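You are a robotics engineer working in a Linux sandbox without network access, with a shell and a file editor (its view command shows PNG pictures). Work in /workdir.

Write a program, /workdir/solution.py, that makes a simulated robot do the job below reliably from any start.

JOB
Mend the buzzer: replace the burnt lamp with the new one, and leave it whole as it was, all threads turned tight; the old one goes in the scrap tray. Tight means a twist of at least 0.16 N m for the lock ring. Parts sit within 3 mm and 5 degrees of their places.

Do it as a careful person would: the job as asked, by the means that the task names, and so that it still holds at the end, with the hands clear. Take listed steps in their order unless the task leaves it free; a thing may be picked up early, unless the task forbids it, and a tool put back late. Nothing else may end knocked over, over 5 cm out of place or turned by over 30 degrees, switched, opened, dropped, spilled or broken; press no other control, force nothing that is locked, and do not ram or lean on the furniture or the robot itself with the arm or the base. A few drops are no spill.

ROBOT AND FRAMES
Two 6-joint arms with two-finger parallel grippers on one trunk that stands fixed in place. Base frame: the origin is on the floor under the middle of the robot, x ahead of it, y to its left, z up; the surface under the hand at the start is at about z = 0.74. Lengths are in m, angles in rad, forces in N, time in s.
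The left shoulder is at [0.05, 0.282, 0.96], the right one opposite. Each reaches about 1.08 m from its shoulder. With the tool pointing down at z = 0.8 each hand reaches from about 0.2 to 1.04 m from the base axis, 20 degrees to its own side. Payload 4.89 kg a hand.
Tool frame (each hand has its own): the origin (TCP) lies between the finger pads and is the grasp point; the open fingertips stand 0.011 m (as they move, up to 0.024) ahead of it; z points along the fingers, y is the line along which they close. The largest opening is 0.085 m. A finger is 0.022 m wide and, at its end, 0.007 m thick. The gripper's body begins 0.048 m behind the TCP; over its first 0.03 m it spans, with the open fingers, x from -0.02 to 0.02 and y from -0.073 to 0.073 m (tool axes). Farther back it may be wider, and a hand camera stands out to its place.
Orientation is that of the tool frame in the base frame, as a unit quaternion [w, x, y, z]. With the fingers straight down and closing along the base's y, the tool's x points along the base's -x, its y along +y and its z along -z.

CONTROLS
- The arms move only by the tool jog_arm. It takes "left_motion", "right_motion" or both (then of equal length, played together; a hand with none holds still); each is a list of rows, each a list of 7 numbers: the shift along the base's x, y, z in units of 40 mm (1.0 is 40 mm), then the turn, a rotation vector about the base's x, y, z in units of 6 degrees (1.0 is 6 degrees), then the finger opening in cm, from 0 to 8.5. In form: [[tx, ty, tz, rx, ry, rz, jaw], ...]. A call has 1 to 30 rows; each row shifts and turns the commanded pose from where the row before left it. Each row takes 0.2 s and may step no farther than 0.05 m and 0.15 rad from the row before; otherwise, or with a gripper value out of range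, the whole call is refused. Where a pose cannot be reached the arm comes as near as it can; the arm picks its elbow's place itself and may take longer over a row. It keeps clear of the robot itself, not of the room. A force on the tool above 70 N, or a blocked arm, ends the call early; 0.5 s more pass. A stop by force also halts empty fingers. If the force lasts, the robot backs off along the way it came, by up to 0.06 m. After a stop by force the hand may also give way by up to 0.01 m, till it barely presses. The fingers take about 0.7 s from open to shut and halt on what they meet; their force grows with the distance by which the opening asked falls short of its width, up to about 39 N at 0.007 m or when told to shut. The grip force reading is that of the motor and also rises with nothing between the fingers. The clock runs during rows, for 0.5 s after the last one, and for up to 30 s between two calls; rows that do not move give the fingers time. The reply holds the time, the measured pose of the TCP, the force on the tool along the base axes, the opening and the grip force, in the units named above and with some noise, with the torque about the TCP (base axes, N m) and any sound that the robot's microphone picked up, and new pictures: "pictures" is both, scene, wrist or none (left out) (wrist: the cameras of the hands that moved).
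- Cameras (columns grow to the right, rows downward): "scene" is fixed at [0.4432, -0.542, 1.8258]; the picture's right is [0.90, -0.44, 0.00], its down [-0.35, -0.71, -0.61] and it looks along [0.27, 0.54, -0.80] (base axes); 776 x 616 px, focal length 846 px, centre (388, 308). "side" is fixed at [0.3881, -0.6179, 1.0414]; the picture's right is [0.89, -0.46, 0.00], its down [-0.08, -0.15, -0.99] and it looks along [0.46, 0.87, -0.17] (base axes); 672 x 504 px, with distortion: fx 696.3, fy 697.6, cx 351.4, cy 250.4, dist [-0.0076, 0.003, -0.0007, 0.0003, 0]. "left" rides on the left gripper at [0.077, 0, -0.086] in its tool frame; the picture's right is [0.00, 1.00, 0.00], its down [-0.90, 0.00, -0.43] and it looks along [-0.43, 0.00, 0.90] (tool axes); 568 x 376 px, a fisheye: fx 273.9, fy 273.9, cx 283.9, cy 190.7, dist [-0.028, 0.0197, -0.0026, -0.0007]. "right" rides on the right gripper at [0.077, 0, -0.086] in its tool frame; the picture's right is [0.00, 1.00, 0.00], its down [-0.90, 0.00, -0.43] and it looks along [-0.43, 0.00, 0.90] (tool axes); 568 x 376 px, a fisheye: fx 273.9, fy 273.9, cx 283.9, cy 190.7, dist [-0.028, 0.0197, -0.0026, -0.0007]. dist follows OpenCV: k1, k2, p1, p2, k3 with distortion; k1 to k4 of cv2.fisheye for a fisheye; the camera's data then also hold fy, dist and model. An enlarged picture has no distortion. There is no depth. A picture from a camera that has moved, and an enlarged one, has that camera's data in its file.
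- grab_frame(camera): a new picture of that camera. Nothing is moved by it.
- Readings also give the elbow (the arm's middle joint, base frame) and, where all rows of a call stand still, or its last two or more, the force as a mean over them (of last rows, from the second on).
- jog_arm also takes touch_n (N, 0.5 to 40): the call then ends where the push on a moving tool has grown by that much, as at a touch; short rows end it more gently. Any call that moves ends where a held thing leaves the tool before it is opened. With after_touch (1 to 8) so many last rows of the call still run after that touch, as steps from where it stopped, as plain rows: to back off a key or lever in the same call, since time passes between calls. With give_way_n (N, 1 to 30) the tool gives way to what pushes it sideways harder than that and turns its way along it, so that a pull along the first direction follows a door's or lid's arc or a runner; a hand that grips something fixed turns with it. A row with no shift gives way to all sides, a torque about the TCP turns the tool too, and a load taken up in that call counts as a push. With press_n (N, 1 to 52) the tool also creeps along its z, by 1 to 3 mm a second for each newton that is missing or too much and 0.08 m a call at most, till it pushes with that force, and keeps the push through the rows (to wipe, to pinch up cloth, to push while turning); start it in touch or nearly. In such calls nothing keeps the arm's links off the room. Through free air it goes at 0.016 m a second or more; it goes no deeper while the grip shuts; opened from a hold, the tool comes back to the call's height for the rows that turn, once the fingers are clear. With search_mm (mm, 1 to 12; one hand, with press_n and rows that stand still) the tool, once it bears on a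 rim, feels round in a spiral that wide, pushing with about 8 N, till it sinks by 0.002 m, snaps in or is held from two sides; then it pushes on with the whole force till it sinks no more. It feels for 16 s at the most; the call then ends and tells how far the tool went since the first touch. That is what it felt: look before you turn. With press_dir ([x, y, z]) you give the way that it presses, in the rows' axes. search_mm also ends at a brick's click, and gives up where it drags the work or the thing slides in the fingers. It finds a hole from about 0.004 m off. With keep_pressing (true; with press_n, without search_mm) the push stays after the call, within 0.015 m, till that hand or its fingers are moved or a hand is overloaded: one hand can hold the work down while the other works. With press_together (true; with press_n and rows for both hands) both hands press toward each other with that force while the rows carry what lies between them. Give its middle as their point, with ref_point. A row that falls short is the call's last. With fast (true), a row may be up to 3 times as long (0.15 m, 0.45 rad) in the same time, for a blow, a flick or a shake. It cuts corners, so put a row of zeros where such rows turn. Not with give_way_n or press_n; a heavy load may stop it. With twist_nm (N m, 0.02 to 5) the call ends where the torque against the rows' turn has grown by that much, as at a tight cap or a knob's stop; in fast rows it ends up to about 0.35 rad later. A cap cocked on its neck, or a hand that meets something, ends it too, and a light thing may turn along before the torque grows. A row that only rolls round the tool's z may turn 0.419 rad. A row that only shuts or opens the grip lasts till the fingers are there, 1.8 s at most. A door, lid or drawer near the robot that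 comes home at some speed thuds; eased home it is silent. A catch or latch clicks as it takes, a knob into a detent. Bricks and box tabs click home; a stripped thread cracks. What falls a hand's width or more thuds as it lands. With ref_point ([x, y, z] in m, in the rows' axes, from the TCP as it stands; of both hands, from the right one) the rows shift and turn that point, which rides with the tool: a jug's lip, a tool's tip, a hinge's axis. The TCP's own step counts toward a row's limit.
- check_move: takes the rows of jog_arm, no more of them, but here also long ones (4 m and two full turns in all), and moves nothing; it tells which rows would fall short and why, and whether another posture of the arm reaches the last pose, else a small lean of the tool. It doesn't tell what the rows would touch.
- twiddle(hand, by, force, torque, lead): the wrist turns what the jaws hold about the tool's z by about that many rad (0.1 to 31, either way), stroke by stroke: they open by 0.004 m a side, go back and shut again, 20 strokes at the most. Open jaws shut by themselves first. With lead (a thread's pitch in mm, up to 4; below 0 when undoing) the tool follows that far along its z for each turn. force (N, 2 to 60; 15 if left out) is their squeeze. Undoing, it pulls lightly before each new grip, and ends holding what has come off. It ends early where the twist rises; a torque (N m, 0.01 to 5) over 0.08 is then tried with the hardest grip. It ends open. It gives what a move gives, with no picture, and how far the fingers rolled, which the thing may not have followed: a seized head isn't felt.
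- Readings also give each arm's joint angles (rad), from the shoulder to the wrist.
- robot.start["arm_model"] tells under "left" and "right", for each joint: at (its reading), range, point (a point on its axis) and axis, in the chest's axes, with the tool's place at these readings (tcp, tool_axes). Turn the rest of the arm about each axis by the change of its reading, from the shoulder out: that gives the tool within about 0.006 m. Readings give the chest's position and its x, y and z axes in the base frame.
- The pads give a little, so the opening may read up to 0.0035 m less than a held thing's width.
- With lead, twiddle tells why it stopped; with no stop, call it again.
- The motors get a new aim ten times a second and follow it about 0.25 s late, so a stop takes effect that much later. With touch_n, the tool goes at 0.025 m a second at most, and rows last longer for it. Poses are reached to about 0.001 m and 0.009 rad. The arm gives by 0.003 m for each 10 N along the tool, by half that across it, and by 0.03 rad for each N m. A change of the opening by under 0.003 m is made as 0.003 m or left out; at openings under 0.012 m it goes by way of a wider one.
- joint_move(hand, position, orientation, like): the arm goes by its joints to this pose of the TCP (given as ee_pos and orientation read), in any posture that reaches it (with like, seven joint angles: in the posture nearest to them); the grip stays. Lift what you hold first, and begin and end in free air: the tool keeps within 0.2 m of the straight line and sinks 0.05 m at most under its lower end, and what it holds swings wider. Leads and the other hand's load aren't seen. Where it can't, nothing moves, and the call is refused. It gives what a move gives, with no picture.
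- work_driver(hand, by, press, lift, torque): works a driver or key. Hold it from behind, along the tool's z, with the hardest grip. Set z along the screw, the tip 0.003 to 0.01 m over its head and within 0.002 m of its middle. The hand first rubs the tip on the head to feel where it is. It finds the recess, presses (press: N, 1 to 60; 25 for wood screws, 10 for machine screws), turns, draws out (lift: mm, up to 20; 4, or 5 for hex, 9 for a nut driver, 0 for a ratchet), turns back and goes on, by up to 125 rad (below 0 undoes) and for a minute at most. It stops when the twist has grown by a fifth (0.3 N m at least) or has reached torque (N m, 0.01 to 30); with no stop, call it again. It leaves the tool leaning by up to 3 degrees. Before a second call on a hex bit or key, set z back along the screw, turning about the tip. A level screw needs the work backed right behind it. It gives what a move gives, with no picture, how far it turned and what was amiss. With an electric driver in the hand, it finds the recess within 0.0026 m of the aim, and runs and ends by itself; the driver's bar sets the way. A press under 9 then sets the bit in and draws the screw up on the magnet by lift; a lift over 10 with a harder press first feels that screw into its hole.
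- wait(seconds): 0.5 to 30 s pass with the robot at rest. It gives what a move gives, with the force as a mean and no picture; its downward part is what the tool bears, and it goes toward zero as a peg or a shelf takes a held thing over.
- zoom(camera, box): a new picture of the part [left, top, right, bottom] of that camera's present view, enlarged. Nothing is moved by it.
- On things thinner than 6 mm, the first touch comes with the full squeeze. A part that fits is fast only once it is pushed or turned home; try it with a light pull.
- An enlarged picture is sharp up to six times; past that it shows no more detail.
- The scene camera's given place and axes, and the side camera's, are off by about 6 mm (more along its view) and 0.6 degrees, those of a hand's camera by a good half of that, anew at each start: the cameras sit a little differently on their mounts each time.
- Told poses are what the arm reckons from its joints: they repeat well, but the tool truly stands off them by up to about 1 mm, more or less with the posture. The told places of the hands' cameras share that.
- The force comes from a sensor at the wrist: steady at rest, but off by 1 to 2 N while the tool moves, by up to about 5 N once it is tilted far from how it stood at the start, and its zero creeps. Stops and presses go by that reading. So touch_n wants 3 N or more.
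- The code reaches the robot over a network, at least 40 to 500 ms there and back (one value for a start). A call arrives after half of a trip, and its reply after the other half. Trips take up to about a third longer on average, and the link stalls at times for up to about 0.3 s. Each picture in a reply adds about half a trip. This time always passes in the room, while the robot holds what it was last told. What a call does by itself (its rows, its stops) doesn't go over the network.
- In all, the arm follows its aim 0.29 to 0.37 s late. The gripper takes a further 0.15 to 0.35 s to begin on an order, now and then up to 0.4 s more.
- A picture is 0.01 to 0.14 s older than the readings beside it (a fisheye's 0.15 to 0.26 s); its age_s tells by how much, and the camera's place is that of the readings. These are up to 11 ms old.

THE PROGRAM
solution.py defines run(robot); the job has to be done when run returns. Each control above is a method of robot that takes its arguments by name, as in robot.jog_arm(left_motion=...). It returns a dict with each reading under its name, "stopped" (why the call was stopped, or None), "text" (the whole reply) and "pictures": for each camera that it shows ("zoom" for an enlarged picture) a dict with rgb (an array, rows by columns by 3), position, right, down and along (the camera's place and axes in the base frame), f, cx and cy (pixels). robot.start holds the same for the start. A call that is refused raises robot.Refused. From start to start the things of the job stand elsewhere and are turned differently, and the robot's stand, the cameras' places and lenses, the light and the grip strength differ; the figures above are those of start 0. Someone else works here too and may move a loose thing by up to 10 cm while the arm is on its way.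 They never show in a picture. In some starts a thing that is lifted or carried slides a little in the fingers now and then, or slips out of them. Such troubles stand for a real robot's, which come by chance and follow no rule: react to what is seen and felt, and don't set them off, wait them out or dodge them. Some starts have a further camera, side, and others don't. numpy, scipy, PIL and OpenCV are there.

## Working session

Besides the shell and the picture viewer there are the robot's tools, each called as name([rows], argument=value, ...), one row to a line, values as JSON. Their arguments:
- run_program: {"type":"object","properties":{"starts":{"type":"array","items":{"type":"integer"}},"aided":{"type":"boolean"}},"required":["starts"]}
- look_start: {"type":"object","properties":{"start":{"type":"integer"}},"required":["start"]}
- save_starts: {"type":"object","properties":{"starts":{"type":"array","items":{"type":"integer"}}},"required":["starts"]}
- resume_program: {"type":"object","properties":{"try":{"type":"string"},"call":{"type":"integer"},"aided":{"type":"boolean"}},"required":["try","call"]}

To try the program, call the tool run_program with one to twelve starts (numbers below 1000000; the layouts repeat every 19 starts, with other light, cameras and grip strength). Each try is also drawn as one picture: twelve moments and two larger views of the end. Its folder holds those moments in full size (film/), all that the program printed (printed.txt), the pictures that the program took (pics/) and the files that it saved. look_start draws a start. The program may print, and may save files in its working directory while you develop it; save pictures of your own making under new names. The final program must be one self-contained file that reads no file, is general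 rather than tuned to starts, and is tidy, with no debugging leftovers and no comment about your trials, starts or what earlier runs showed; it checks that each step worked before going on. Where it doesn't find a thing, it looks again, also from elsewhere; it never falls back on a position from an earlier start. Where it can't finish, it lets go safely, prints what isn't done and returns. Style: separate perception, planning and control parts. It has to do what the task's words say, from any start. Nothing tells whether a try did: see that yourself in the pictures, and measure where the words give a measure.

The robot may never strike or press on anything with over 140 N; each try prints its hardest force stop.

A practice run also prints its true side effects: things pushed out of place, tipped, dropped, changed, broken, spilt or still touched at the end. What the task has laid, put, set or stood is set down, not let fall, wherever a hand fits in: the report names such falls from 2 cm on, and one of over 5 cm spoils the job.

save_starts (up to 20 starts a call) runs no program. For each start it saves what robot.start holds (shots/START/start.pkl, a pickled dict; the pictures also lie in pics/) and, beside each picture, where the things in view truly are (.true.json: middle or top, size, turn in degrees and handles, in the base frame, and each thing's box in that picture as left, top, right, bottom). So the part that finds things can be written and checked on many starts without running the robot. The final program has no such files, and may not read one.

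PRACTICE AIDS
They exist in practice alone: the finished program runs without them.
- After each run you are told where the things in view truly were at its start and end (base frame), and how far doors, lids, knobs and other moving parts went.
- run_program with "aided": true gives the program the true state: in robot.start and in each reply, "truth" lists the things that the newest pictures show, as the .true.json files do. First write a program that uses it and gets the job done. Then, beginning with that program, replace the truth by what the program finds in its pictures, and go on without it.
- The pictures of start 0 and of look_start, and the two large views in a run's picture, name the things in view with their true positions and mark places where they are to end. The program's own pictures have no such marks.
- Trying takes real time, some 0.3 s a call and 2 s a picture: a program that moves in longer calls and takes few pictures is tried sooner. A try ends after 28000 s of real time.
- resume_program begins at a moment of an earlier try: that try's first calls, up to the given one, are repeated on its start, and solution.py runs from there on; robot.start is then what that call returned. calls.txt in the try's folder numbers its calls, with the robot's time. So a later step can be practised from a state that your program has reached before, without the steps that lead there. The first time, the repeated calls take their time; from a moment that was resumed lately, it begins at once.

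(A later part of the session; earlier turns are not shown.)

```bash
cd /workdir && cat src/a_model.py src/d_control.py
```

```text
"""Replace the buzzer's burnt lamp with the new one.

The file has five parts: models of the things and the hand, perception
(pictures to places), planning (places to hand poses), control (hand poses to
robot calls) and the job, which runs the steps and checks each of them.
Lengths are in m, angles in rad, forces in N, all in the robot's base frame.
"""
from contextlib import suppress
from functools import lru_cache
from itertools import combinations, islice, product
from typing import NamedTuple

import cv2
import numpy as np
from scipy import ndimage, optimize
from scipy.spatial.transform import Rotation

# =============================================================================
# Models
# =============================================================================

X, Y, UP = np.eye(3)
DOWN = np.diag([-1.0, 1.0, -1.0])
DEG = np.pi / 180


class Setback(Exception):
    """A step did not work; it may be tried again after a new look."""


def unit(vector):
    return vector / np.maximum(np.linalg.norm(vector, axis=-1, keepdims=True), 1e-12)


def length(vector):
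    return float(np.linalg.norm(vector))


def angle_between(a, b):
    return float(np.arccos(np.clip(unit(a) @ unit(b), -1, 1)))


def wrap(angle):
    return (angle + np.pi) % (2 * np.pi) - np.pi


def rotation(vector):
    return Rotation.from_rotvec(vector).as_matrix()


def rotation_vector(matrix):
    return Rotation.from_matrix(matrix).as_rotvec()


def level(heading):
    """The level unit vector with this heading."""
    return np.array([np.cos(heading), np.sin(heading), 0.0])


def heading_of(vector):
    return float(np.arctan2(vector[1], vector[0]))


def axes_around(axis):
    """A rotation whose z is the axis."""
    first = unit(np.cross(X if abs(axis[0]) < 0.7 else Y, axis))
    return np.column_stack([first, np.cross(axis, first), axis])


def tool_axes(yaw, pitch=0.0):
    """Fingers down, closing level; a positive pitch raises the camera's side."""
    return rotation(UP * yaw) @ rotation(Y * pitch) @ DOWN


class Pose(NamedTuple):
    p: np.ndarray
    R: np.ndarray

    def world(self, points):
        return self.p + np.asarray(points) @ self.R.T

    def local(self, points):
        return (np.asarray(points) - self.p) @ self.R

    def then(self, other):
        return Pose(self.world(other.p), self.R @ other.R)

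    def inverse(self):
        return Pose(-self.p @ self.R, self.R.T)

    def shifted(self, shift):
        return Pose(self.p + shift, self.R)


class Lie(NamedTuple):
    """Where a round part is: its middle, and its axis from foot to top."""
    middle: np.ndarray
    axis: np.ndarray

    @property
    def pose(self):
        return Pose(self.middle, axes_around(self.axis))

    @property
    def tilt(self):
        return angle_between(self.axis, UP)

    def moved(self, pose):
        return Lie(pose.world(self.middle), pose.R @ self.axis)


class Box(NamedTuple):
    pose: Pose
    half: np.ndarray

    @classmethod
    def spanning(cls, pose, low, high):
        low, high = np.array(low), np.array(high)
        return cls(Pose(pose.world((low + high) / 2), pose.R), np.abs(high - low) / 2)

    def padded(self, margin):
        return type(self)(self.pose, self.half + margin)

    def _beyond(self, local):
        return np.abs(local) - self.half

    def _crossings(self, start, way):
        """Where lines enter and leave the room between each pair of faces."""
        near, far = (-self.half - start) / way, (self.half - start) / way
        return np.minimum(near, far), np.maximum(near, far)

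    def distance(self, points):
        """Distance of the points from the body, negative inside it."""
        out = self._beyond(self.pose.local(points))
        return np.linalg.norm(np.maximum(out, 0), axis=-1) + np.minimum(out.max(axis=-1), 0)

    def blocks(self, eye, points):
        """Whether the body stands between the eye and each of the points."""
        start = self.pose.local(eye)
        way = self.pose.local(points) - start
        enter, leave = self._crossings(start, np.where(np.abs(way) < 1e-9, 1e-9, way))
        enter, leave = enter.max(axis=-1), leave.min(axis=-1)
        return (enter < leave) & (enter < 0.995) & (leave > 0)

    def skin(self, spacing):
        """Points spread over the box's faces."""
        ticks = [np.linspace(-h, h, int(np.ceil(2 * h / spacing)) + 1) for h in self.half]
        grid = np.array(list(product(*ticks)))
        return self.pose.world(grid[np.isclose(np.abs(grid), self.half).any(axis=1)])


class Drum(Box):
    """The cylinder round a box's z that just fits into it."""

    def _beyond(self, local):
        return np.stack([np.hypot(local[..., 0], local[..., 1]), np.abs(local[..., 2])], axis=-1) - self.half[1:]

    def _crossings(self, start, way):
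        enter, leave = Box._crossings(self, start, way)
        speed = np.sum(way[..., :2] ** 2, axis=-1)
        middle = -(way[..., :2] @ start[:2]) / speed
        half = np.sqrt(np.maximum(middle ** 2 - (start[:2] @ start[:2] - self.half[0] ** 2) / speed, 0))
        enter[..., 0], leave[..., 0] = middle - half, middle + half
        return enter, leave


ORIGIN = Pose(np.zeros(3), np.eye(3))


class Part:
    """A body of revolution. Its measures are given in mm from its foot.

    section: (height, radius, whether that rim shows as a line) round half its cross-section
    marks:   (height, radius, colour) of places with a telling colour
    rests:   the tilts at which it stays on a table, in degrees, the handiest first
    seat:    height of its foot over the base's top when it is fitted
    proud:   how much higher it sits before it is pressed or screwed home
    holds:   heights at which to grip it, the best first, and its width there
    depth:   how far the fingertips go past that place
    gap:     room between it and each open finger
    """

    def __init__(self, name, section, marks, rests, seat, proud, holds, width, depth, gap):
        self.name = name
        self.height = max(h for h, _, _ in section) / 1000
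        self.section = np.array(section, float)[:, :2] / 1000 - [self.height / 2, 0]
        self.sharp = [bool(sharp) for _, _, sharp in section]
        self.marks = [(h / 1000 - self.height / 2, r / 1000, colour) for h, r, colour in marks]
        self.radius = self.section[:, 1].max()
        self.rests = np.array(rests) * DEG
        self.holds = np.array(holds) / 1000 - self.height / 2
        self.seat, self.proud, self.width, self.depth, self.gap = np.array([seat, proud, width, depth, gap]) / 1000

    def skin(self, lie):
        turns = np.linspace(0, 2 * np.pi, 24, endpoint=False)
        return lie.pose.world([(r * np.cos(t), r * np.sin(t), h) for h, r in self.section for t in turns])

    def box(self, lie):
        return Drum(lie.pose, np.array([self.radius, self.radius, self.height / 2]))

    def resting(self, spot, axis):
        """The part with this axis, its lowest point level with the spot."""
        lie = Lie(np.array(spot, float), axis)
        return Lie(lie.middle + UP * (spot[2] - self.skin(lie)[:, 2].min()), axis)


def lamp(name, head):
    section = [(0, 0, 0), (0, 2.5, 0), (1.3, 3.75, 0), (10, 3.75, 1), (10, 7.5, 1), (21.5, 7.5, 1),
               (31, 7.5, 0), (35, 5.4, 0), (36.3, 1.5, 0), (36.3, 0, 0)]
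    marks = [(2.5, 3.75, "brass"), (5, 3.75, "brass"), (24, 7.5, head), (29, 7.5, head)]
    return Part(name, section, marks, rests=[90], seat=8, proud=1,
                holds=[24, 18, 13, 28, 8, 33], width=15, depth=6.5, gap=7.5)


NEW_LAMP, OLD_LAMP = lamp("new lamp", "white"), lamp("burnt lamp", "black")
DOME = Part("red dome",
            [(0, 18.5, 1), (0, 24.5, 1), (3, 24.5, 1), (3, 21.5, 1), (30, 21.5, 0), (38, 17, 0), (42, 9, 0),
             (42, 0, 0), (39, 0, 0), (30, 18.5, 0)],
            [(8, 21.5, "red"), (18, 21.5, "red"), (28, 21.5, "red"), (40, 13, "red"), (0, 21.5, "red")],
            rests=[0, 96, 180], seat=12, proud=0, holds=[24], width=43, depth=13, gap=11)
RING = Part("lock ring",
            [(0, 25, 1), (0, 29.6, 1), (15.3, 29.6, 0), (17, 28.3, 0), (17, 22.4, 1), (12, 22.4, 1), (12, 25, 0)],
            [], rests=[0, 90, 180], seat=3, proud=6, holds=[8.5], width=60, depth=5, gap=10)
PARTS = (RING, DOME, OLD_LAMP, NEW_LAMP)

TABLE_HEIGHT = 0.74     # roughly; it is measured before anything is touched
BASE_SIZE = np.array([0.12, 0.15, 0.038])
NECK_RADIUS, SPIGOT_RADIUS, NECK_HEIGHT = 0.025, 0.018, 0.018
TRAY_SIZE, TRAY_WALL = np.array([0.10, 0.13, 0.028]), 0.004
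HOLDER_SIZE = np.array([0.05, 0.11, 0.016])
LEAFLET_WIDTH, LEAFLET_LENGTH, LEAFLET_LEAN = 0.42, 0.29, 19 * DEG
THREAD_PITCH = 0.002
FULL_OPENING = 0.085


def fingertip(opening):
    """How far the fingertips stand ahead of the TCP; they swing forward as they close."""
    swing = np.sqrt(0.05715 ** 2 - (0.0376 - (FULL_OPENING - opening) / 2) ** 2)
    return min(0.024, swing - 0.032)


def finger_boxes(pose, opening):
    tip, pad = fingertip(opening), opening / 2
    shapes = [(0.011, pad, pad + 0.007, tip - 0.038, tip),
              (0.008, pad + 0.007, pad + 0.0135, tip - 0.038, tip - 0.004),
              (0.020, pad, pad + 0.027, tip - 0.056, tip - 0.036)]
    return [Box.spanning(pose, (-x, side * inner, back), (x, side * outer, front))
            for x, inner, outer, back, front in shapes for side in (1, -1)]


def body_boxes(pose):
    """The gripper's linkage, housing and plug, and the wrist."""
    return [Box.spanning(pose, low, high) for low, high in (
        ((-0.020, -0.073, -0.090), (0.020, 0.073, -0.048)),
        ((-0.040, -0.040, -0.190), (0.040, 0.040, -0.070)),
        ((-0.066, -0.022, -0.125), (-0.035, 0.022, -0.080)),
        ((-0.055, -0.055, -0.310), (0.055, 0.055, -0.190)))]


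def camera_box(pose):
    lens = pose.then(Pose(np.array([0.077, 0, -0.086]), rotation(Y * -25.5 * DEG)))
    return Box.spanning(lens, (-0.023, -0.023, -0.035), (0.023, 0.023, 0.003))


@lru_cache(maxsize=None)
def hand_skin(opening):
    return np.vstack([box.skin(0.005) for box in finger_boxes(ORIGIN, opening)]
                     + [box.skin(0.02) for box in body_boxes(ORIGIN) + [camera_box(ORIGIN)]])


class Scene:
    """What is known of the table at the moment."""

    def __init__(self):
        self.table = TABLE_HEIGHT
        self.base = None        # middle of the base's top, x along its short side
        self.tray = None        # middle of the tray's underside, x along its short side
        self.others = []        # boxes round everything else that stands there
        self.bare = None        # points of the table top, and how far each is from anything
        self.fitted = {RING, DOME, OLD_LAMP}    # the parts that sit on the base's neck
        self.lies = {}          # where each loose part was last seen or left
        self.lost = {}          # where each missing part was last known to be

    def forget(self, part):
        self.fitted.discard(part)
        self.lies.pop(part, None)
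        self.lost.pop(part, None)

    def note(self, part, lie):
        self.forget(part)
        self.lies[part] = lie

    def note_fitted(self, part):
        self.forget(part)
        self.fitted.add(part)

    def note_lost(self, part, place):
        self.forget(part)
        self.lost[part] = place

    def seated(self, part, proud=False):
        return Lie(self.base.p + UP * (part.seat + proud * part.proud + part.height / 2), UP)

    def summit(self):
        """The height of the buzzer's highest point."""
        return self.base.p[2] + max([NECK_HEIGHT] + [part.seat + part.height for part in self.fitted])

    def base_boxes(self):
        x, y, z = BASE_SIZE
        drums = [(NECK_RADIUS, DOME.seat), (SPIGOT_RADIUS, NECK_HEIGHT)]
        return ([Box.spanning(self.base, (-x / 2, -y / 2, -z), (x / 2, y / 2, 0))]
                + [Drum.spanning(self.base, (-r, -r, 0), (r, r, top)) for r, top in drums])

    def tray_boxes(self):
        x, y, z = TRAY_SIZE * [0.5, 0.5, 1]
        walls = [((-x, -y, 0), (x, y, TRAY_WALL))]
        for side in (1, -1):
            walls += [((side * (x - TRAY_WALL), -y, 0), (side * x, y, z)),
                      ((-x, side * (y - TRAY_WALL), 0), (x, side * y, z))]
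        return [Box.spanning(self.tray, low, high) for low, high in walls]

    def obstacles(self, but=None):
        boxes = self.others + [part.box(lie) for part, lie in self.lies.items() if part is not but]
        if self.base is not None:
            boxes += self.base_boxes()
            boxes += [part.box(self.seated(part)) for part in PARTS if part in self.fitted and part is not but]
        if self.tray is not None:
            boxes += self.tray_boxes()
        return boxes

    def in_tray(self, point):
        local = self.tray.local(point)
        return bool(np.all(np.abs(local[:2]) < TRAY_SIZE[:2] / 2 - TRAY_WALL) and local[2] < TRAY_SIZE[2])

    def on_base(self, point):
        return bool(np.all(np.abs(self.base.local(point)[:2]) < BASE_SIZE[:2] / 2))

    def floor_under(self, point):
        if self.on_base(point):
            return self.base.p[2]
        return self.table + (TRAY_WALL if self.in_tray([point[0], point[1], self.table]) else 0)


# =============================================================================
# Control
# =============================================================================

class Slip(Setback):
    """A part has left the fingers."""

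    def __init__(self, part, place):
        super().__init__(f"the {part.name} slipped out of the fingers")
        self.part, self.place = part, place


class Link:
    """The line to the robot, with its latest readings."""

    def __init__(self, robot):
        self.robot = robot
        self.readings = robot.start
        self.heard = ""     # the sounds since this was last cleared

    def call(self, control, **arguments):
        try:
            reply = getattr(self.robot, control)(**arguments)
        except self.robot.Refused as refusal:
            raise Setback(f"{control} was refused: {refusal}") from None
        if "left_ee_pos" in reply:
            self.readings = reply
        self.heard += "".join(line for line in reply["text"].splitlines() if line.startswith("heard"))
        return reply


class Arm:
    """One arm with its gripper and its camera."""

    ROWS_PER_CALL = 30
    CREEP = 0.002       # shift per row where a touch is expected
    PAD_GIVE = 0.0035

    def __init__(self, link, name):
        self.link, self.name = link, name
        self.side = 1 if name == "left" else -1
        self.jaw = FULL_OPENING     # the opening last asked for
        self.load = None
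        self.lens = Lens(link.robot.start["pictures"][name], self.pose)

    # ---- readings ----

    def reading(self, name):
        return np.array(self.link.readings[f"{self.name}_{name}"], float)

    @property
    def pose(self):
        w, x, y, z = self.reading("orientation")
        return Pose(self.reading("ee_pos"), Rotation.from_quat([x, y, z, w]).as_matrix())

    @property
    def opening(self):
        return float(self.reading("gripper_width"))

    @property
    def yaw(self):
        """The hand's yaw, counted on past half a turn as the last joint does."""
        joints = self.reading("joint angles")
        return lean_and_yaw(self.pose.R, self.side * (joints[-1] - joints[0]))[1]

    @property
    def push(self):
        """The upward force on the hand."""
        return float(self.reading("force")[2])

    @property
    def twist(self):
        """The torque on the hand about the upright."""
        return float(self.reading("torque")[2])

    def boxes(self, camera=True):
        return finger_boxes(self.pose, self.opening) + body_boxes(self.pose) + [camera_box(self.pose)] * camera

    def picture(self, screens):
        """The camera's whole view; screens are the bodies that may stand in it."""
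        return self.lens.view(self.link.call("grab_frame", camera=self.name)["pictures"][self.name], screens)

    def close_up(self, target, radius, screens):
        box = self.lens.window(self.pose, target, radius)
        return self.lens.view(self.link.call("zoom", camera=self.name, box=box)["pictures"]["zoom"], screens)

    # ---- rows ----

    def row(self, shift=(0, 0, 0), turn=(0, 0, 0)):
        return [*map(float, np.divide(shift, 0.04)), *map(float, np.divide(turn, 6 * DEG)), self.jaw * 100]

    def rows_through(self, poses, stride=0.03, swing=0.13, start=None):
        start = start or self.pose
        path = [start] + trace([start] + poses, self.side, stride, swing, self.yaw)
        return [self.row(b.p - a.p, rotation_vector(b.R @ a.R.T)) for a, b in zip(path, path[1:])]

    def play(self, rows, **options):
        """Run the rows; tells why they were stopped, or None."""
        for first in range(0, len(rows), self.ROWS_PER_CALL):
            motion = {f"{self.name}_motion": rows[first:first + self.ROWS_PER_CALL]}
            stopped = self.link.call("jog_arm", **motion, **options)["stopped"]
            if stopped and self.load:
                self.link.call("wait", seconds=1.0)
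            self.check_load()
            if stopped:
                return stopped
        return None

    def check_load(self):
        if self.load and self.opening < self.load.width / 3:
            part, self.load = self.load.part, None
            raise Slip(part, self.pose.p)

    def can_reach(self, poses):
        rows = self.rows_through(poses, stride=0.3, swing=0.6)[:self.ROWS_PER_CALL]
        reply = self.link.call("check_move", **{f"{self.name}_motion": rows})
        return f"{self.name} hand would fall short" not in reply

    # ---- moves ----

    def move(self, *poses, within=0.003):
        """Go through the poses and come to rest at the last."""
        stopped = self.play(self.rows_through(list(poses)) + [self.row()] * 2)
        if stopped:
            raise Setback(f"the {self.name} hand was stopped: {stopped}")
        for _ in range(2):
            if length(self.pose.p - poses[-1].p) < within:
                return
            self.play(self.rows_through([poses[-1]], stride=0.01) + [self.row()] * 2)
        if length(self.pose.p - poses[-1].p) > 0.003:
            raise Setback(f"the {self.name} hand fell short of its aim")

    def feel(self, goal, force):
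        """Go slowly toward the goal, creeping at the end; tells whether something was touched."""
        way = goal.p - self.pose.p
        near = goal.shifted(-unit(way) * min(length(way), 0.012))
        rows = (self.rows_through([near], stride=0.005, swing=0.02)
                + self.rows_through([goal], stride=self.CREEP, swing=0.02, start=near))
        return bool(self.play(rows + [self.row()], touch_n=force))

    def withdraw(self, shift):
        """Move off in a straight line; letting up on something may end the first try early."""
        goal = self.pose.shifted(shift)
        for _ in range(3):
            if not self.play(self.rows_through([goal], stride=0.01) + [self.row()] * 2):
                return
        raise Setback(f"the {self.name} hand could not move off")

    def press_down(self, force, **options):
        """Push down on what the hand touches."""
        self.play([self.row()] * 8, press_n=force, press_dir=[0, 0, -1], **options)

    def screw(self, angle, swing, **options):
        """Turn the hand about the upright and follow the thread; tells why it stopped, or None."""
        count = int(np.ceil(abs(angle) / swing))
        step = self.row(UP * THREAD_PITCH * angle / (2 * np.pi * count), UP * angle / count)
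        return self.play([step] * count + [self.row()], **options)

    # ---- fingers ----

    def set_jaw(self, opening):
        if opening != self.jaw:
            self.jaw = opening
            self.play([self.row()] * 2)

    def grip(self, width, opening=0.0):
        """Close the fingers toward the opening; tells whether they met something this wide."""
        self.set_jaw(opening)
        return abs(self.opening - width) < self.PAD_GIVE and self.opening > opening + 0.0005

    def release(self, opening):
        self.load = None
        self.set_jaw(min(opening, FULL_OPENING))
```

```bash
cd /workdir && cat src/c_planning.py src/b3_parts.py
```

```text
# =============================================================================
# Planning
# =============================================================================

TRAVEL_MARGIN = 0.012
TRAVEL_HEIGHT, CARRY_HEIGHT = 0.105, 0.032     # over the table, of an empty hand and of a load
HOVER = 0.05            # from this height over a grip the part gets a last look
REACH = 0.93            # from a shoulder to the wrist; the robot is asked about each pose as well
WRIST = 0.242           # from the TCP back to the wrist
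LEAN = 45 * DEG         # the farthest that a hand leans near the table


class Load(NamedTuple):
    """A part in a hand, with its lie in the tool frame and its width between the fingers."""
    part: Part
    lie: Lie
    width: float

    @property
    def released(self):
        """The opening that lets go of it."""
        return min(self.width + 2 * self.part.gap, FULL_OPENING)


class Grip(NamedTuple):
    pose: Pose
    opening: float
    width: float
    floored: bool       # the fingertips go right down to what the part lies on
    stage: int          # how many more grips it takes until the part can be fitted
    cost: float


def shoulder(side):
    return np.array([0.06, 0.42 * side, 0.96])


def home(side, table):
    return Pose(np.array([0.55, 0.36 * side, table + 0.28]), DOWN)


def easy_yaw(side):
    """The yaw at which the last joint is about in the middle of its range."""
    return -0.25 * side


def lean_and_yaw(R, near):
    """Split an orientation into a lean from the upright and a yaw near the given one."""
    lean = unit(np.cross(-UP, R[:, 2])) * angle_between(-UP, R[:, 2])
    yaw = heading_of((rotation(-lean) @ R @ DOWN)[:, 0])
    return lean, near + wrap(yaw - near)


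def trace(poses, side, stride, swing, first_yaw=None):
    """Small steps through the poses that keep the last joint off its stops."""
    steps = []
    lean, yaw = lean_and_yaw(poses[0].R, easy_yaw(side) if first_yaw is None else first_yaw)
    for start, goal in zip(poses, poses[1:]):
        goal_lean, goal_yaw = lean_and_yaw(goal.R, easy_yaw(side))
        turn = length(goal_lean - lean) + abs(goal_yaw - yaw)
        count = max(1, int(np.ceil(max(length(goal.p - start.p) / stride, turn / swing))))
        for share in np.arange(1, count + 1) / count:
            axes = rotation(lean + share * (goal_lean - lean)) @ tool_axes(yaw + share * (goal_yaw - yaw))
            steps.append(Pose(start.p + share * (goal.p - start.p), axes))
        lean, yaw = goal_lean, goal_yaw
    return steps


def strain(pose, side):
    """How awkward a pose is for an arm; infinite where it is out of the question."""
    stretch = length(pose.world([0, 0, -WRIST]) - shoulder(side))
    twist = abs(lean_and_yaw(pose.R, easy_yaw(side))[1] - easy_yaw(side))
    if stretch > REACH or twist > 2.7:
        return np.inf
    return 0.1 * twist ** 2 + 0.5 * stretch + 20 * max(0, stretch - REACH + 0.06)


def hand_points(pose, opening, load=None):
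    points = hand_skin(round(opening, 3))
    return pose.world(points if load is None else np.vstack([points, load.part.skin(load.lie)]))


def clearance(points, boxes):
    low, high = points.min(axis=0), points.max(axis=0)
    near = [box for box in boxes if box.distance((low + high) / 2) < length(high - low) / 2 + 0.03]
    return min([float(box.distance(points).min()) for box in near] + [0.03])


def route(start, goal, side, opening, load, boxes, table):
    """Poses that lead from start to goal clear of the boxes, or None. A load is carried low."""
    floor = table + (CARRY_HEIGHT if load else TRAVEL_HEIGHT) - TRAVEL_MARGIN
    for height in np.arange(min(start.p[2], goal.p[2]), table + 0.45, 0.005):
        over = [pose.shifted(UP * max(0, height - pose.p[2])) for pose in (start, goal)]
        clouds = (hand_points(pose, opening, load) for pose in over[::-1] + trace(over, side, 0.015, 0.15))
        if all(min(clearance(points, boxes), points[:, 2].min() - floor) > TRAVEL_MARGIN for points in clouds):
            return over + [goal]
    return None


def viewpoint(mount, target, yaw, pitch, distance):
    """The hand's pose from which its camera sees the target clear of the fingers."""
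    axes = tool_axes(yaw, pitch)
    sight = mount.R @ [0, -np.sin(8 * DEG), np.cos(8 * DEG)]
    return Pose(target - axes @ (mount.p + sight * distance), axes)


def viewpoints(mount, side, target, boxes, table, distance=0.22):
    """Poses from which an arm could look at the target, best first."""
    options = []
    for yaw, pitch in product(np.arange(-120, 121, 30) * DEG, (0, -20 * DEG)):
        pose = viewpoint(mount, target, yaw, pitch, distance)
        cost = strain(pose, side) + abs(pitch)
        points = hand_points(pose, FULL_OPENING)
        if np.isfinite(cost) and min(clearance(points, boxes), points[:, 2].min() - table) > 0.02:
            eye = pose.world(mount.p)
            hidden = any(box.blocks(eye, target) and box.distance(target) > 0 for box in boxes)
            options.append((cost + 3 * hidden, pose))
    return [pose for _, pose in sorted(options, key=lambda option: option[0])]


def grips_to_go(part, lie, axes):
    """How many regrips must follow this grip until the part can be fitted."""
    axis = axes.T @ lie.axis
    slant = angle_between(axis, -UP)
    if part is NEW_LAMP:
        if abs(slant - LEAN) < 8 * DEG and axis[0] < 0:
            return 0
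        return 1 if abs(slant - 90 * DEG) < LEAN + 5 * DEG else 2
    return int(np.searchsorted(np.array([10, 54, 140]) * DEG, slant))


def grip_shapes(part, lie):
    """(axes, point on the part, width, cost) of the ways in which the fingers can take it."""
    upright = abs(lie.axis[2]) > np.cos(8 * DEG)
    ahead = heading_of(lie.axis)
    for yaw in np.arange(-150, 181, 30) * DEG if upright else (ahead, ahead + np.pi):
        pitches = list(np.arange(-3, 4) * LEAN / 3)
        if not upright and lie.tilt < LEAN:
            pitches.append(np.arctan2(lie.axis @ level(yaw), lie.axis[2]))
        for pitch, (rank, hold) in product(pitches, enumerate(part.holds)):
            if abs(pitch) < 20 * DEG or abs(hold) < 0.01:   # leaning pads would squeeze it out by its end
                yield tool_axes(yaw, pitch), lie.middle + lie.axis * hold, part.width, abs(pitch) + 0.3 * rank
    if part.width < 0.02 and abs(lie.axis[2]) < 0.2:
        for yaw, aside in product((ahead + np.pi / 2, ahead - np.pi / 2), (0, 0.004, -0.004, 0.007, -0.007)):
            yield tool_axes(yaw), lie.middle + level(yaw) * aside, part.height, 2.5 + 100 * abs(aside)


def grips(part, lie, side, scene, for_fitting):
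    """Grips on a part that keep the hand clear of other things, best first."""
    boxes = scene.obstacles(but=part)
    floor = min(scene.floor_under(lie.middle), part.skin(lie)[:, 2].min() + 0.002)
    found = []
    for axes, point, width, cost in grip_shapes(part, lie):
        pose = Pose(point - axes[:, 2] * (fingertip(width) - part.depth), axes)
        lift = floor + 0.0012 - hand_points(pose, width)[:, 2].min()
        pose = pose.shifted(UP * max(lift, 0))
        cost += strain(pose, side)
        if lift > 0.008 or not np.isfinite(cost):
            continue
        stage = grips_to_go(part, lie, axes)
        if stage == 0 and part is NEW_LAMP and (point - lie.middle) @ lie.axis < part.holds[0] - 1e-4:
            stage = 1
        for gap in (part.gap, 0.003):
            opening = min(width + 2 * gap, FULL_OPENING)
            points = np.vstack([hand_points(pose.shifted(UP * up), opening) for up in (0, 0.015, 0.03, HOVER)])
            room = clearance(points[points[:, 2] > floor + 0.004], boxes)
            if room > 0.0005:
                tight = 300 * max(0, 0.006 - room) + 60 * (part.gap - gap)
                found.append(Grip(pose, opening, width, lift > -0.001, stage, cost + tight + 3 * stage * for_fitting))
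    return sorted(found, key=lambda grip: grip.cost)


def pitches_for(load, tilt):
    """Pitches of the hand that give the held part's axis this tilt."""
    x, _, z = DOWN @ load.lie.axis
    if np.hypot(x, z) < 0.5:
        return [0.0]
    return sorted({round(wrap(sign * tilt - np.arctan2(x, z)), 4) for sign in (1, -1)}, key=abs)


def resting_pitches(load):
    """Pitches at which the held part is best let go on a level place."""
    for tilt in load.part.rests:
        pitches = [pitch for pitch in pitches_for(load, tilt) if abs(pitch) < LEAN + 9 * DEG]
        if pitches:
            return pitches
    return [np.clip(pitches_for(load, load.part.rests[0])[0], -LEAN, LEAN)]


def placings(load, spot, pitches, side, boxes):
    """Poses that rest the held part on the spot with the hand clear, as (cost, pose), best first."""
    found = []
    for (rank, pitch), yaw in product(enumerate(pitches), np.arange(-150, 181, 30) * DEG):
        axes = tool_axes(yaw, pitch)
        pose = Pose(spot - axes @ load.lie.middle, axes)
        pose = pose.shifted(UP * (spot[2] - hand_points(pose, load.width, load)[:, 2].min()))
        cost = strain(pose, side) + 0.5 * rank
        if np.isfinite(cost):
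            points = hand_points(pose, load.released, load)
            room = clearance(points[points[:, 2] > spot[2] + 0.012], boxes)
            if room > 0.005:
                found.append((cost + 200 * max(0, 0.01 - room), pose))
    return sorted(found, key=lambda option: option[0])


def free_spots(scene, near):
    """Bare places on the table in both arms' reach, the nearest first."""
    points, room = scene.bare
    room = np.min([room] + [box.distance(points) for box in scene.obstacles()], axis=0)
    stretch = np.max([np.linalg.norm((points - shoulder(side))[:, :2], axis=1) for side in (1, -1)], axis=0)
    cost = np.linalg.norm(points - near, axis=1) + 4 * np.maximum(0, 0.09 - room) + 3 * np.maximum(0, stretch - 0.84)
    spots = []
    for index in np.argsort(cost):
        if room[index] > 0.055 and all(length(points[index] - spot) > 0.04 for spot in spots):
            spots.append(np.array([*points[index, :2], scene.table]))
            if len(spots) == 12:
                break
    return spots


def table_placings(load, side, scene, near, stage=None):
    """Poses that lay the held part on the table; with a stage, so that a better grip can follow."""
    for spot in free_spots(scene, near):
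        options = placings(load, spot, resting_pitches(load), side, scene.obstacles())
        if stage is not None:
            ahead = [(cost, pose, grips(load.part, load.lie.moved(pose), side, scene, True)) for cost, pose in options]
            options = sorted([(cost + next_grips[0].cost, pose) for cost, pose, next_grips in ahead
                              if next_grips and next_grips[0].stage < stage], key=lambda option: option[0])
        yield from (pose for _, pose in options[:2])


def tray_placings(load, side, scene):
    """Poses that lay the held part in the tray, as flat as the tray's walls allow."""
    pitches = resting_pitches(load)[0] * np.array([1, 0.75, 0.5, 0.25, 0])
    spots = scene.tray.world([(x, y, TRAY_WALL) for x, y in ((0, 0), (0, 0.02), (0, -0.02), (-0.015, 0))])
    options = [(cost + 20 * length(spot - spots[0]), pose)
               for spot in spots for cost, pose in placings(load, spot, pitches, side, scene.obstacles())]
    return [pose for _, pose in sorted(options, key=lambda option: option[0])]


def fitting_pose(load, lie, side):
    """The pose that brings the held part to an upright lie, leaning toward the arm's own side."""
    pitch = pitches_for(load, 0)[0]
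    yaw = side * np.sign(pitch) * 90 * DEG if abs(pitch) > 20 * DEG else 0.0
    axes = tool_axes(yaw, pitch)
    return Pose(lie.middle - axes @ load.lie.middle, axes)


def brace_pose(base, side, at_neck):
    """Shut fingertips on the base's top, on the arm's own side: by the neck, or in the nearer corner."""
    sides = [(sign * base.R[:, k], k) for k in (0, 1) for sign in (1, -1)]
    outward, k = max(sides, key=lambda option: side * option[0][1])
    corner = outward * (BASE_SIZE[k] / 2 - 0.011) + np.cross(UP, outward) * side * (BASE_SIZE[1 - k] / 2 - 0.017)
    axes = tool_axes(heading_of(-outward), -LEAN)
    return Pose(base.p + (outward * 0.041 if at_neck else corner) - axes @ [0.011, 0, fingertip(0.0)], axes)


def pulling_pose(lamp, facing):
    """The grip on the seated lamp for the hand opposite a brace that points along `facing`."""
    axes = tool_axes(heading_of(-facing), -30 * DEG)
    return Pose(lamp.middle + UP * 0.0057 - axes[:, 2] * 0.014, axes)


def upright_pose(base, height, opening, yaw=0.0):
    """The hand straight over the neck, its fingertips at this height over the base's top."""
    return Pose(base.p + UP * (height + fingertip(opening)), tool_axes(yaw))


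def held(part, lie, tool, width):
    """The load once the fingers have drawn the part to their middle."""
    local = lie.moved(tool.inverse())
    axis = unit(local.axis * [1, 0, 1]) if abs(local.axis[1]) < 0.7 else Y * np.sign(local.axis[1])
    return Load(part, Lie(local.middle * [1, 0, 1], axis), width)


def follow(grip, planned, seen):
    """The grip carried along from where a part was believed to lie to where it is."""
    turn = heading_of(seen.axis) - heading_of(planned.axis) if abs(planned.axis[2]) < 0.9 else 0.0
    axes = rotation(UP * turn)
    place = np.array([*seen.middle[:2], planned.middle[2]]) + axes @ (grip.pose.p - planned.middle)
    return grip._replace(pose=Pose(place, axes @ grip.pose.R))


def settled(load, tool, scene):
    """How the part will lie once it is let go."""
    lie = load.lie.moved(tool)
    tilt = min(load.part.rests, key=lambda rest: abs(rest - lie.tilt))
    axis = UP * np.cos(tilt) + level(heading_of(lie.axis)) * np.sin(tilt)
    return load.part.resting([*lie.middle[:2], scene.floor_under(lie.middle)], axis)


# ---- round parts --------------------------------------------------------------

GRAIN = 0.0002          # cell of a part's cross-section picture
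SWEEP_STEP = 0.002


@lru_cache(maxsize=None)
def solid(part):
    """A picture of half the part's cross-section, a little shrunk: [height, radius]."""
    corners = np.round((part.section + [part.height / 2, 0])[:, ::-1] / GRAIN).astype(np.int32) + [0, 2]
    mask = np.zeros(corners.max(axis=0)[::-1] + 3, np.uint8)
    return cv2.erode(cv2.fillPoly(mask, [corners], 1), disc(2)) > 0


def hides_itself(part, points, eye):
    """Whether the part stands between the eye and its own points, all in its frame."""
    steps = np.arange(0.001, np.hypot(part.height, 2 * part.radius), 0.001)
    along = points[:, None] + unit(eye - points)[:, None] * steps[:, None]
    mask = solid(part)
    rows = np.clip(np.round((along[..., 2] + part.height / 2) / GRAIN).astype(int) + 2, 0, mask.shape[0] - 1)
    columns = np.minimum(np.round(np.hypot(along[..., 0], along[..., 1]) / GRAIN).astype(int), mask.shape[1] - 1)
    return mask[rows, columns].any(axis=1)


def around(heights, radii, turns):
    return np.column_stack(np.broadcast_arrays(radii * np.cos(turns), radii * np.sin(turns), heights))


def contour(part, lie, eye, spacing):
    """Points along the lines that the eye sees of the part, and those lines' directions."""
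    frame = lie.pose
    eye = frame.local(eye)
    out, bearing = np.hypot(eye[0], eye[1]), heading_of(eye)
    ends = np.roll(part.section, -1, axis=0)
    normals = unit(ends - part.section) * [1, -1]  # outward, as (radial, axial)
    points, directions = [], []
    for k, ((h, r), (end_h, end_r)) in enumerate(zip(part.section, ends)):
        if r > 0:
            turns = np.linspace(-np.pi, np.pi, int(2 * np.pi * r / spacing), endpoint=False)
            before, after = (radial * (out * np.cos(turns) - r) + axial * (eye[2] - h) > 0
                             for radial, axial in (normals[k - 1], normals[k]))
            turns = turns[(before | after) if part.sharp[k] else (before != after)] + bearing
            points.append(around(h, r, turns))
            directions.append(around(0, 1, turns + np.pi / 2))
        radial, axial = normals[k]
        lean = radial * r - axial * (eye[2] - h)
        if r + end_r > 0 and abs(lean) < abs(radial) * out:
            count = max(1, round(np.hypot(end_h - h, end_r - r) / spacing))
            shares = (np.arange(count) + 0.5) / count
            for turn in bearing + np.arccos(lean / (radial * out)) * np.array([1, -1]):
                points.append(around(h + shares * (end_h - h), r + shares * (end_r - r), turn))
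                directions.append(around(np.full(count, end_h - h), end_r - r, turn))
    points, directions = np.vstack(points), unit(np.vstack(directions))
    seen = ~hides_itself(part, points, eye)
    return frame.world(points[seen]), directions[seen] @ frame.R.T


def marks_seen(part, lie, eye):
    """{colour: points of the part that the eye should see in that colour}."""
    frame, found = lie.pose, {}
    eye = frame.local(eye)
    for h, r, colour in part.marks:
        points = around(h, r, heading_of(eye) + np.array([-0.8, -0.4, 0, 0.4, 0.8]))
        found.setdefault(colour, []).extend(frame.world(points[~hides_itself(part, points, eye)]))
    return {colour: np.array(points) for colour, points in found.items() if points}


class Edges:
    """The edges and telling colours of one view near a place."""

    TURNS = 8
    FAINT, CLEAR = 0.012, 0.035     # change of log brightness per pixel

    def __init__(self, view, near, shaded=False):
        self.view = view
        self.scale = view.focal[0] / length(near - view.pose.p)  # pixels per metre
        self.image = cv2.GaussianBlur(np.log(view.rgb.astype(np.float32) + 25), (0, 0), 1.3)
        right, down = (cv2.Sobel(self.image, -1, k, 1 - k, scale=1 / 8) for k in (1, 0))
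        slopes = np.array([np.linalg.norm(right * np.cos(turn) + down * np.sin(turn), axis=2)
                           for turn in np.arange(self.TURNS) * np.pi / self.TURNS])
        across = self.strength(slopes - 1.5 * np.roll(slopes, self.TURNS // 2, axis=0))
        spread = 0.0008 * self.scale
        self.nearby = np.array([cv2.GaussianBlur(cv2.dilate(layer, disc(spread)), (0, 0), spread / 1.5)
                                for layer in across.astype(np.float32)])
        rgb = cv2.GaussianBlur(view.rgb, (0, 0), 1.5)
        dark, plain = rgb.max(axis=2) < 80, np.ptp(logs(rgb), axis=2) < 0.55
        white = (plain | dark) if shaded else (plain & ~dark)
        self.colours = {"red": is_red(rgb), "brass": is_brass(rgb), "white": white, "black": dark}

    def strength(self, slopes):
        return np.clip((slopes - self.FAINT) / (self.CLEAR - self.FAINT), 0, 1)

    def lines(self, part, lie, spacing):
        """The part's contour in plain view: (points, their pixels, the normals there)."""
        points, directions = contour(part, lie, self.view.pose.p, spacing)
        seen = self.view.shows(points)
        points, directions = points[seen], directions[seen]
        pixels = self.view.pixels(points)
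        return points, pixels, unit(self.view.pixels(points + 0.0005 * directions) - pixels) @ [[0, 1], [-1, 0]]

    def _cells(self, points):
        pixels = np.clip(np.round(self.view.pixels(points) - PIXEL_MIDDLE), 0, self.view.size - 1).astype(int)
        return pixels[..., 1], pixels[..., 0]

    def colour_hits(self, part, lie, shifts):
        """For each telling colour, (hits at each shift, places tried)."""
        hits = {}
        for colour, points in marks_seen(part, lie, self.view.pose.p).items():
            points = points[self.view.shows(points)]
            hits[colour] = self.colours[colour][self._cells(points + shifts[:, None])].sum(axis=1), len(points)
        return hits

    def edge_hits(self, part, lie, shifts):
        """(edges near the contour at each shift, places tried)."""
        points, _, normals = self.lines(part, lie, part.radius / 5)
        turns = np.round(np.arctan2(normals[:, 1], normals[:, 0]) * self.TURNS / np.pi).astype(int) % self.TURNS
        return self.nearby[(turns, *self._cells(points + shifts[:, None]))].sum(axis=1), len(points)

    def nearest(self, pixels, normals, reach):
        """The likeliest edge along each normal: (its offset in pixels, how clear it is)."""
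        reach = max(2.5, reach * self.scale)
        steps = np.arange(-int(reach) - 2, int(reach) + 3)
        along = normals @ [[0, 1], [-1, 0]]
        strips = np.mean([sample(self.image, (pixels + aside * along)[:, None] + normals[:, None] * steps[:, None])
                          for aside in (-2, 0, 2)], axis=0)
        slopes = np.linalg.norm(strips[:, 2:] - strips[:, :-2], axis=2) / 2
        left, middle, right = slopes[:, :-2], slopes[:, 1:-1], slopes[:, 2:]
        offsets = steps[2:-2] + 0.5 * (right - left) / np.maximum(2 * middle - left - right, 1e-6)
        peaks = np.where((middle >= left) & (middle > right), middle, 0)
        best = np.arange(len(pixels)), np.argmax(np.sqrt(peaks) * np.exp(-(steps[2:-2] / reach) ** 2), axis=1)
        return np.clip(offsets[best], -reach, reach), self.strength(peaks[best])


def colour_share(part, lie, sights, shifts):
    """At each shift, how much of the part's least present colour is where it should be."""
    totals = {}
    for sight in sights:
        for colour, (hits, tried) in sight.colour_hits(part, lie, shifts).items():
            totals[colour] = totals.get(colour, 0) + np.append(hits, tried)
    shares = [total[:-1] / total[-1] for total in totals.values() if total[-1] > 2]
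    return np.min(shares, axis=0) if shares else np.full(len(shifts), 0.5 if part.marks else 1.0)


def sweep(part, lie, sights, shifts):
    """The best of the shifted lies, and its rough score."""
    hits, tried = zip(*(sight.edge_hits(part, lie, shifts) for sight in sights))
    scores = sum(hits) / (sum(tried) + 10) * (0.3 + np.minimum(colour_share(part, lie, sights, shifts), 0.7))
    return scores.max(), Lie(lie.middle + shifts[scores.argmax()], lie.axis)


def refine(part, lie, sights, normal, play):
    """Draw the lie onto the edges. It leaves the plane across the normal only by about play."""
    frame = axes_around(normal)
    stiffness = 1 / np.array([0.01, 0.01, play, play / 0.02, play / 0.02, 0.5])
    gone = np.zeros(6)
    for reach in (0.002, 0.002, 0.0015, 0.0015, 0.001, 0.001, 0.0007, 0.0007, 0.0005, 0.0005):
        rows, wanted = [np.diag(stiffness)], [-stiffness * gone]
        for sight in sights:
            points, pixels, normals = sight.lines(part, lie, part.radius / 12)
            if len(points):
                offsets, clear = sight.nearest(pixels, normals, reach)
                motions = [*frame.T, *(np.cross(axis, points - lie.middle) for axis in frame.T)]
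                slopes = np.column_stack([np.sum((sight.view.pixels(points + 1e-5 * motion) - pixels) * normals, axis=1)
                                          for motion in motions]) / 1e-5
                noise = reach * sight.scale
                weights = np.sqrt(clear / (1 + (2.5 * offsets / noise) ** 2)) / noise
                rows.append(slopes * weights[:, None])
                wanted.append(offsets * weights)
        step = np.linalg.lstsq(np.vstack(rows), np.concatenate(wanted), rcond=None)[0]
        gone += step
        lie = Lie(lie.middle + frame @ step[:3], rotation(frame @ step[3:]) @ lie.axis)
    return lie


def agreement(part, lie, sights):
    """How well the pictures bear out the lie, from 0 to 1. A lie that is mostly hidden scores low."""
    hits, tried, spacing = 0.0, 20, part.radius / 12
    for sight in sights:
        _, pixels, normals = sight.lines(part, lie, spacing)
        if len(pixels):
            offsets, clear = sight.nearest(pixels, normals, 0.0006)
            hits += np.sum(clear * np.exp(-(offsets / (0.0004 * sight.scale)) ** 2))
        tried += max(len(pixels), 0.5 * len(contour(part, lie, sight.view.pose.p, spacing)[0]))
    return hits / tried * min(1.0, 0.2 + 2 * colour_share(part, lie, sights, np.zeros((1, 3)))[0])


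def match(part, sights, trials, normal, play):
    """The lie that fits best among (lie, shifts) trials, as (agreement, lie)."""
    rough = sorted((sweep(part, lie, sights, shifts) for lie, shifts in trials), key=lambda found: -found[0])
    fine = [refine(part, lie, sights, normal, play) for _, lie in rough[:5]]
    return max(((agreement(part, lie, sights), lie) for lie in fine), key=lambda found: found[0])


def plane_shifts(normal, reach):
    ticks = np.arange(-round(reach / SWEEP_STEP), round(reach / SWEEP_STEP) + 1) * SWEEP_STEP
    return np.array([(a, b, 0) for a in ticks for b in ticks if np.hypot(a, b) <= reach]) @ axes_around(normal).T


def axes_tilted(tilts):
    for tilt in tilts:
        for heading in np.linspace(0, 2 * np.pi, max(1, round(30 * np.sin(tilt))), endpoint=False):
            yield UP * np.cos(tilt) + level(heading) * np.sin(tilt)


def levelled(part, score, lie):
    """The match with its tilt set right where the part plainly rests in one of its usual ways."""
    tilt = min(part.rests, key=lambda rest: abs(rest - lie.tilt))
    if abs(tilt - lie.tilt) < 6 * DEG:
        lie = Lie(lie.middle, UP * np.cos(tilt) + level(heading_of(lie.axis)) * np.sin(tilt))
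    return score, lie


def match_resting(part, views, spot, reach, scene):
    """The part, in any of the ways it can rest, within reach of the spot."""
    floor = np.array([*spot[:2], scene.floor_under(spot)])
    sights = [Edges(view, floor) for view in views]
    shifts = plane_shifts(UP, reach)
    shifts[:, 2] = [scene.floor_under(floor + shift) - floor[2] for shift in shifts]
    trials = [(part.resting(floor, axis), shifts) for axis in axes_tilted(part.rests)]
    return levelled(part, *match(part, sights, trials, UP, 0.002))


def match_near(part, views, lie, reach):
    """The part where it is believed to be, give or take a small slide and turn."""
    sights = [Edges(view, lie.middle) for view in views]
    turns = np.array([0, -12, 12, -24, 24] if lie.tilt > 20 * DEG else [0]) * DEG
    trials = [(Lie(lie.middle, rotation(UP * turn) @ lie.axis), plane_shifts(UP, reach)) for turn in turns]
    return levelled(part, *match(part, sights, trials, UP, 0.0005))


def match_held(part, views, lie, tool):
    """The part in the shade of the fingers. It counts as slid or swung only if that fits clearly better."""
    sights = [Edges(view, lie.middle, shaded=True) for view in views]
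    closing, pinch = tool.R[:, 1], lie.middle + lie.axis * part.holds[0]
    swings = [rotation(closing * swing) for swing in np.arange(-48, 49, 8) * DEG]
    shifts = plane_shifts(closing, 0.012)
    trials = [(Lie(pinch + swing @ (lie.middle - pinch), swing @ lie.axis), shifts) for swing in swings]
    kept = refine(part, lie, sights, closing, 0.0005)
    kept, moved = (agreement(part, kept, sights), kept), match(part, sights, trials, closing, 0.0005)
    return moved if moved[0] > kept[0] + 0.08 else kept
```

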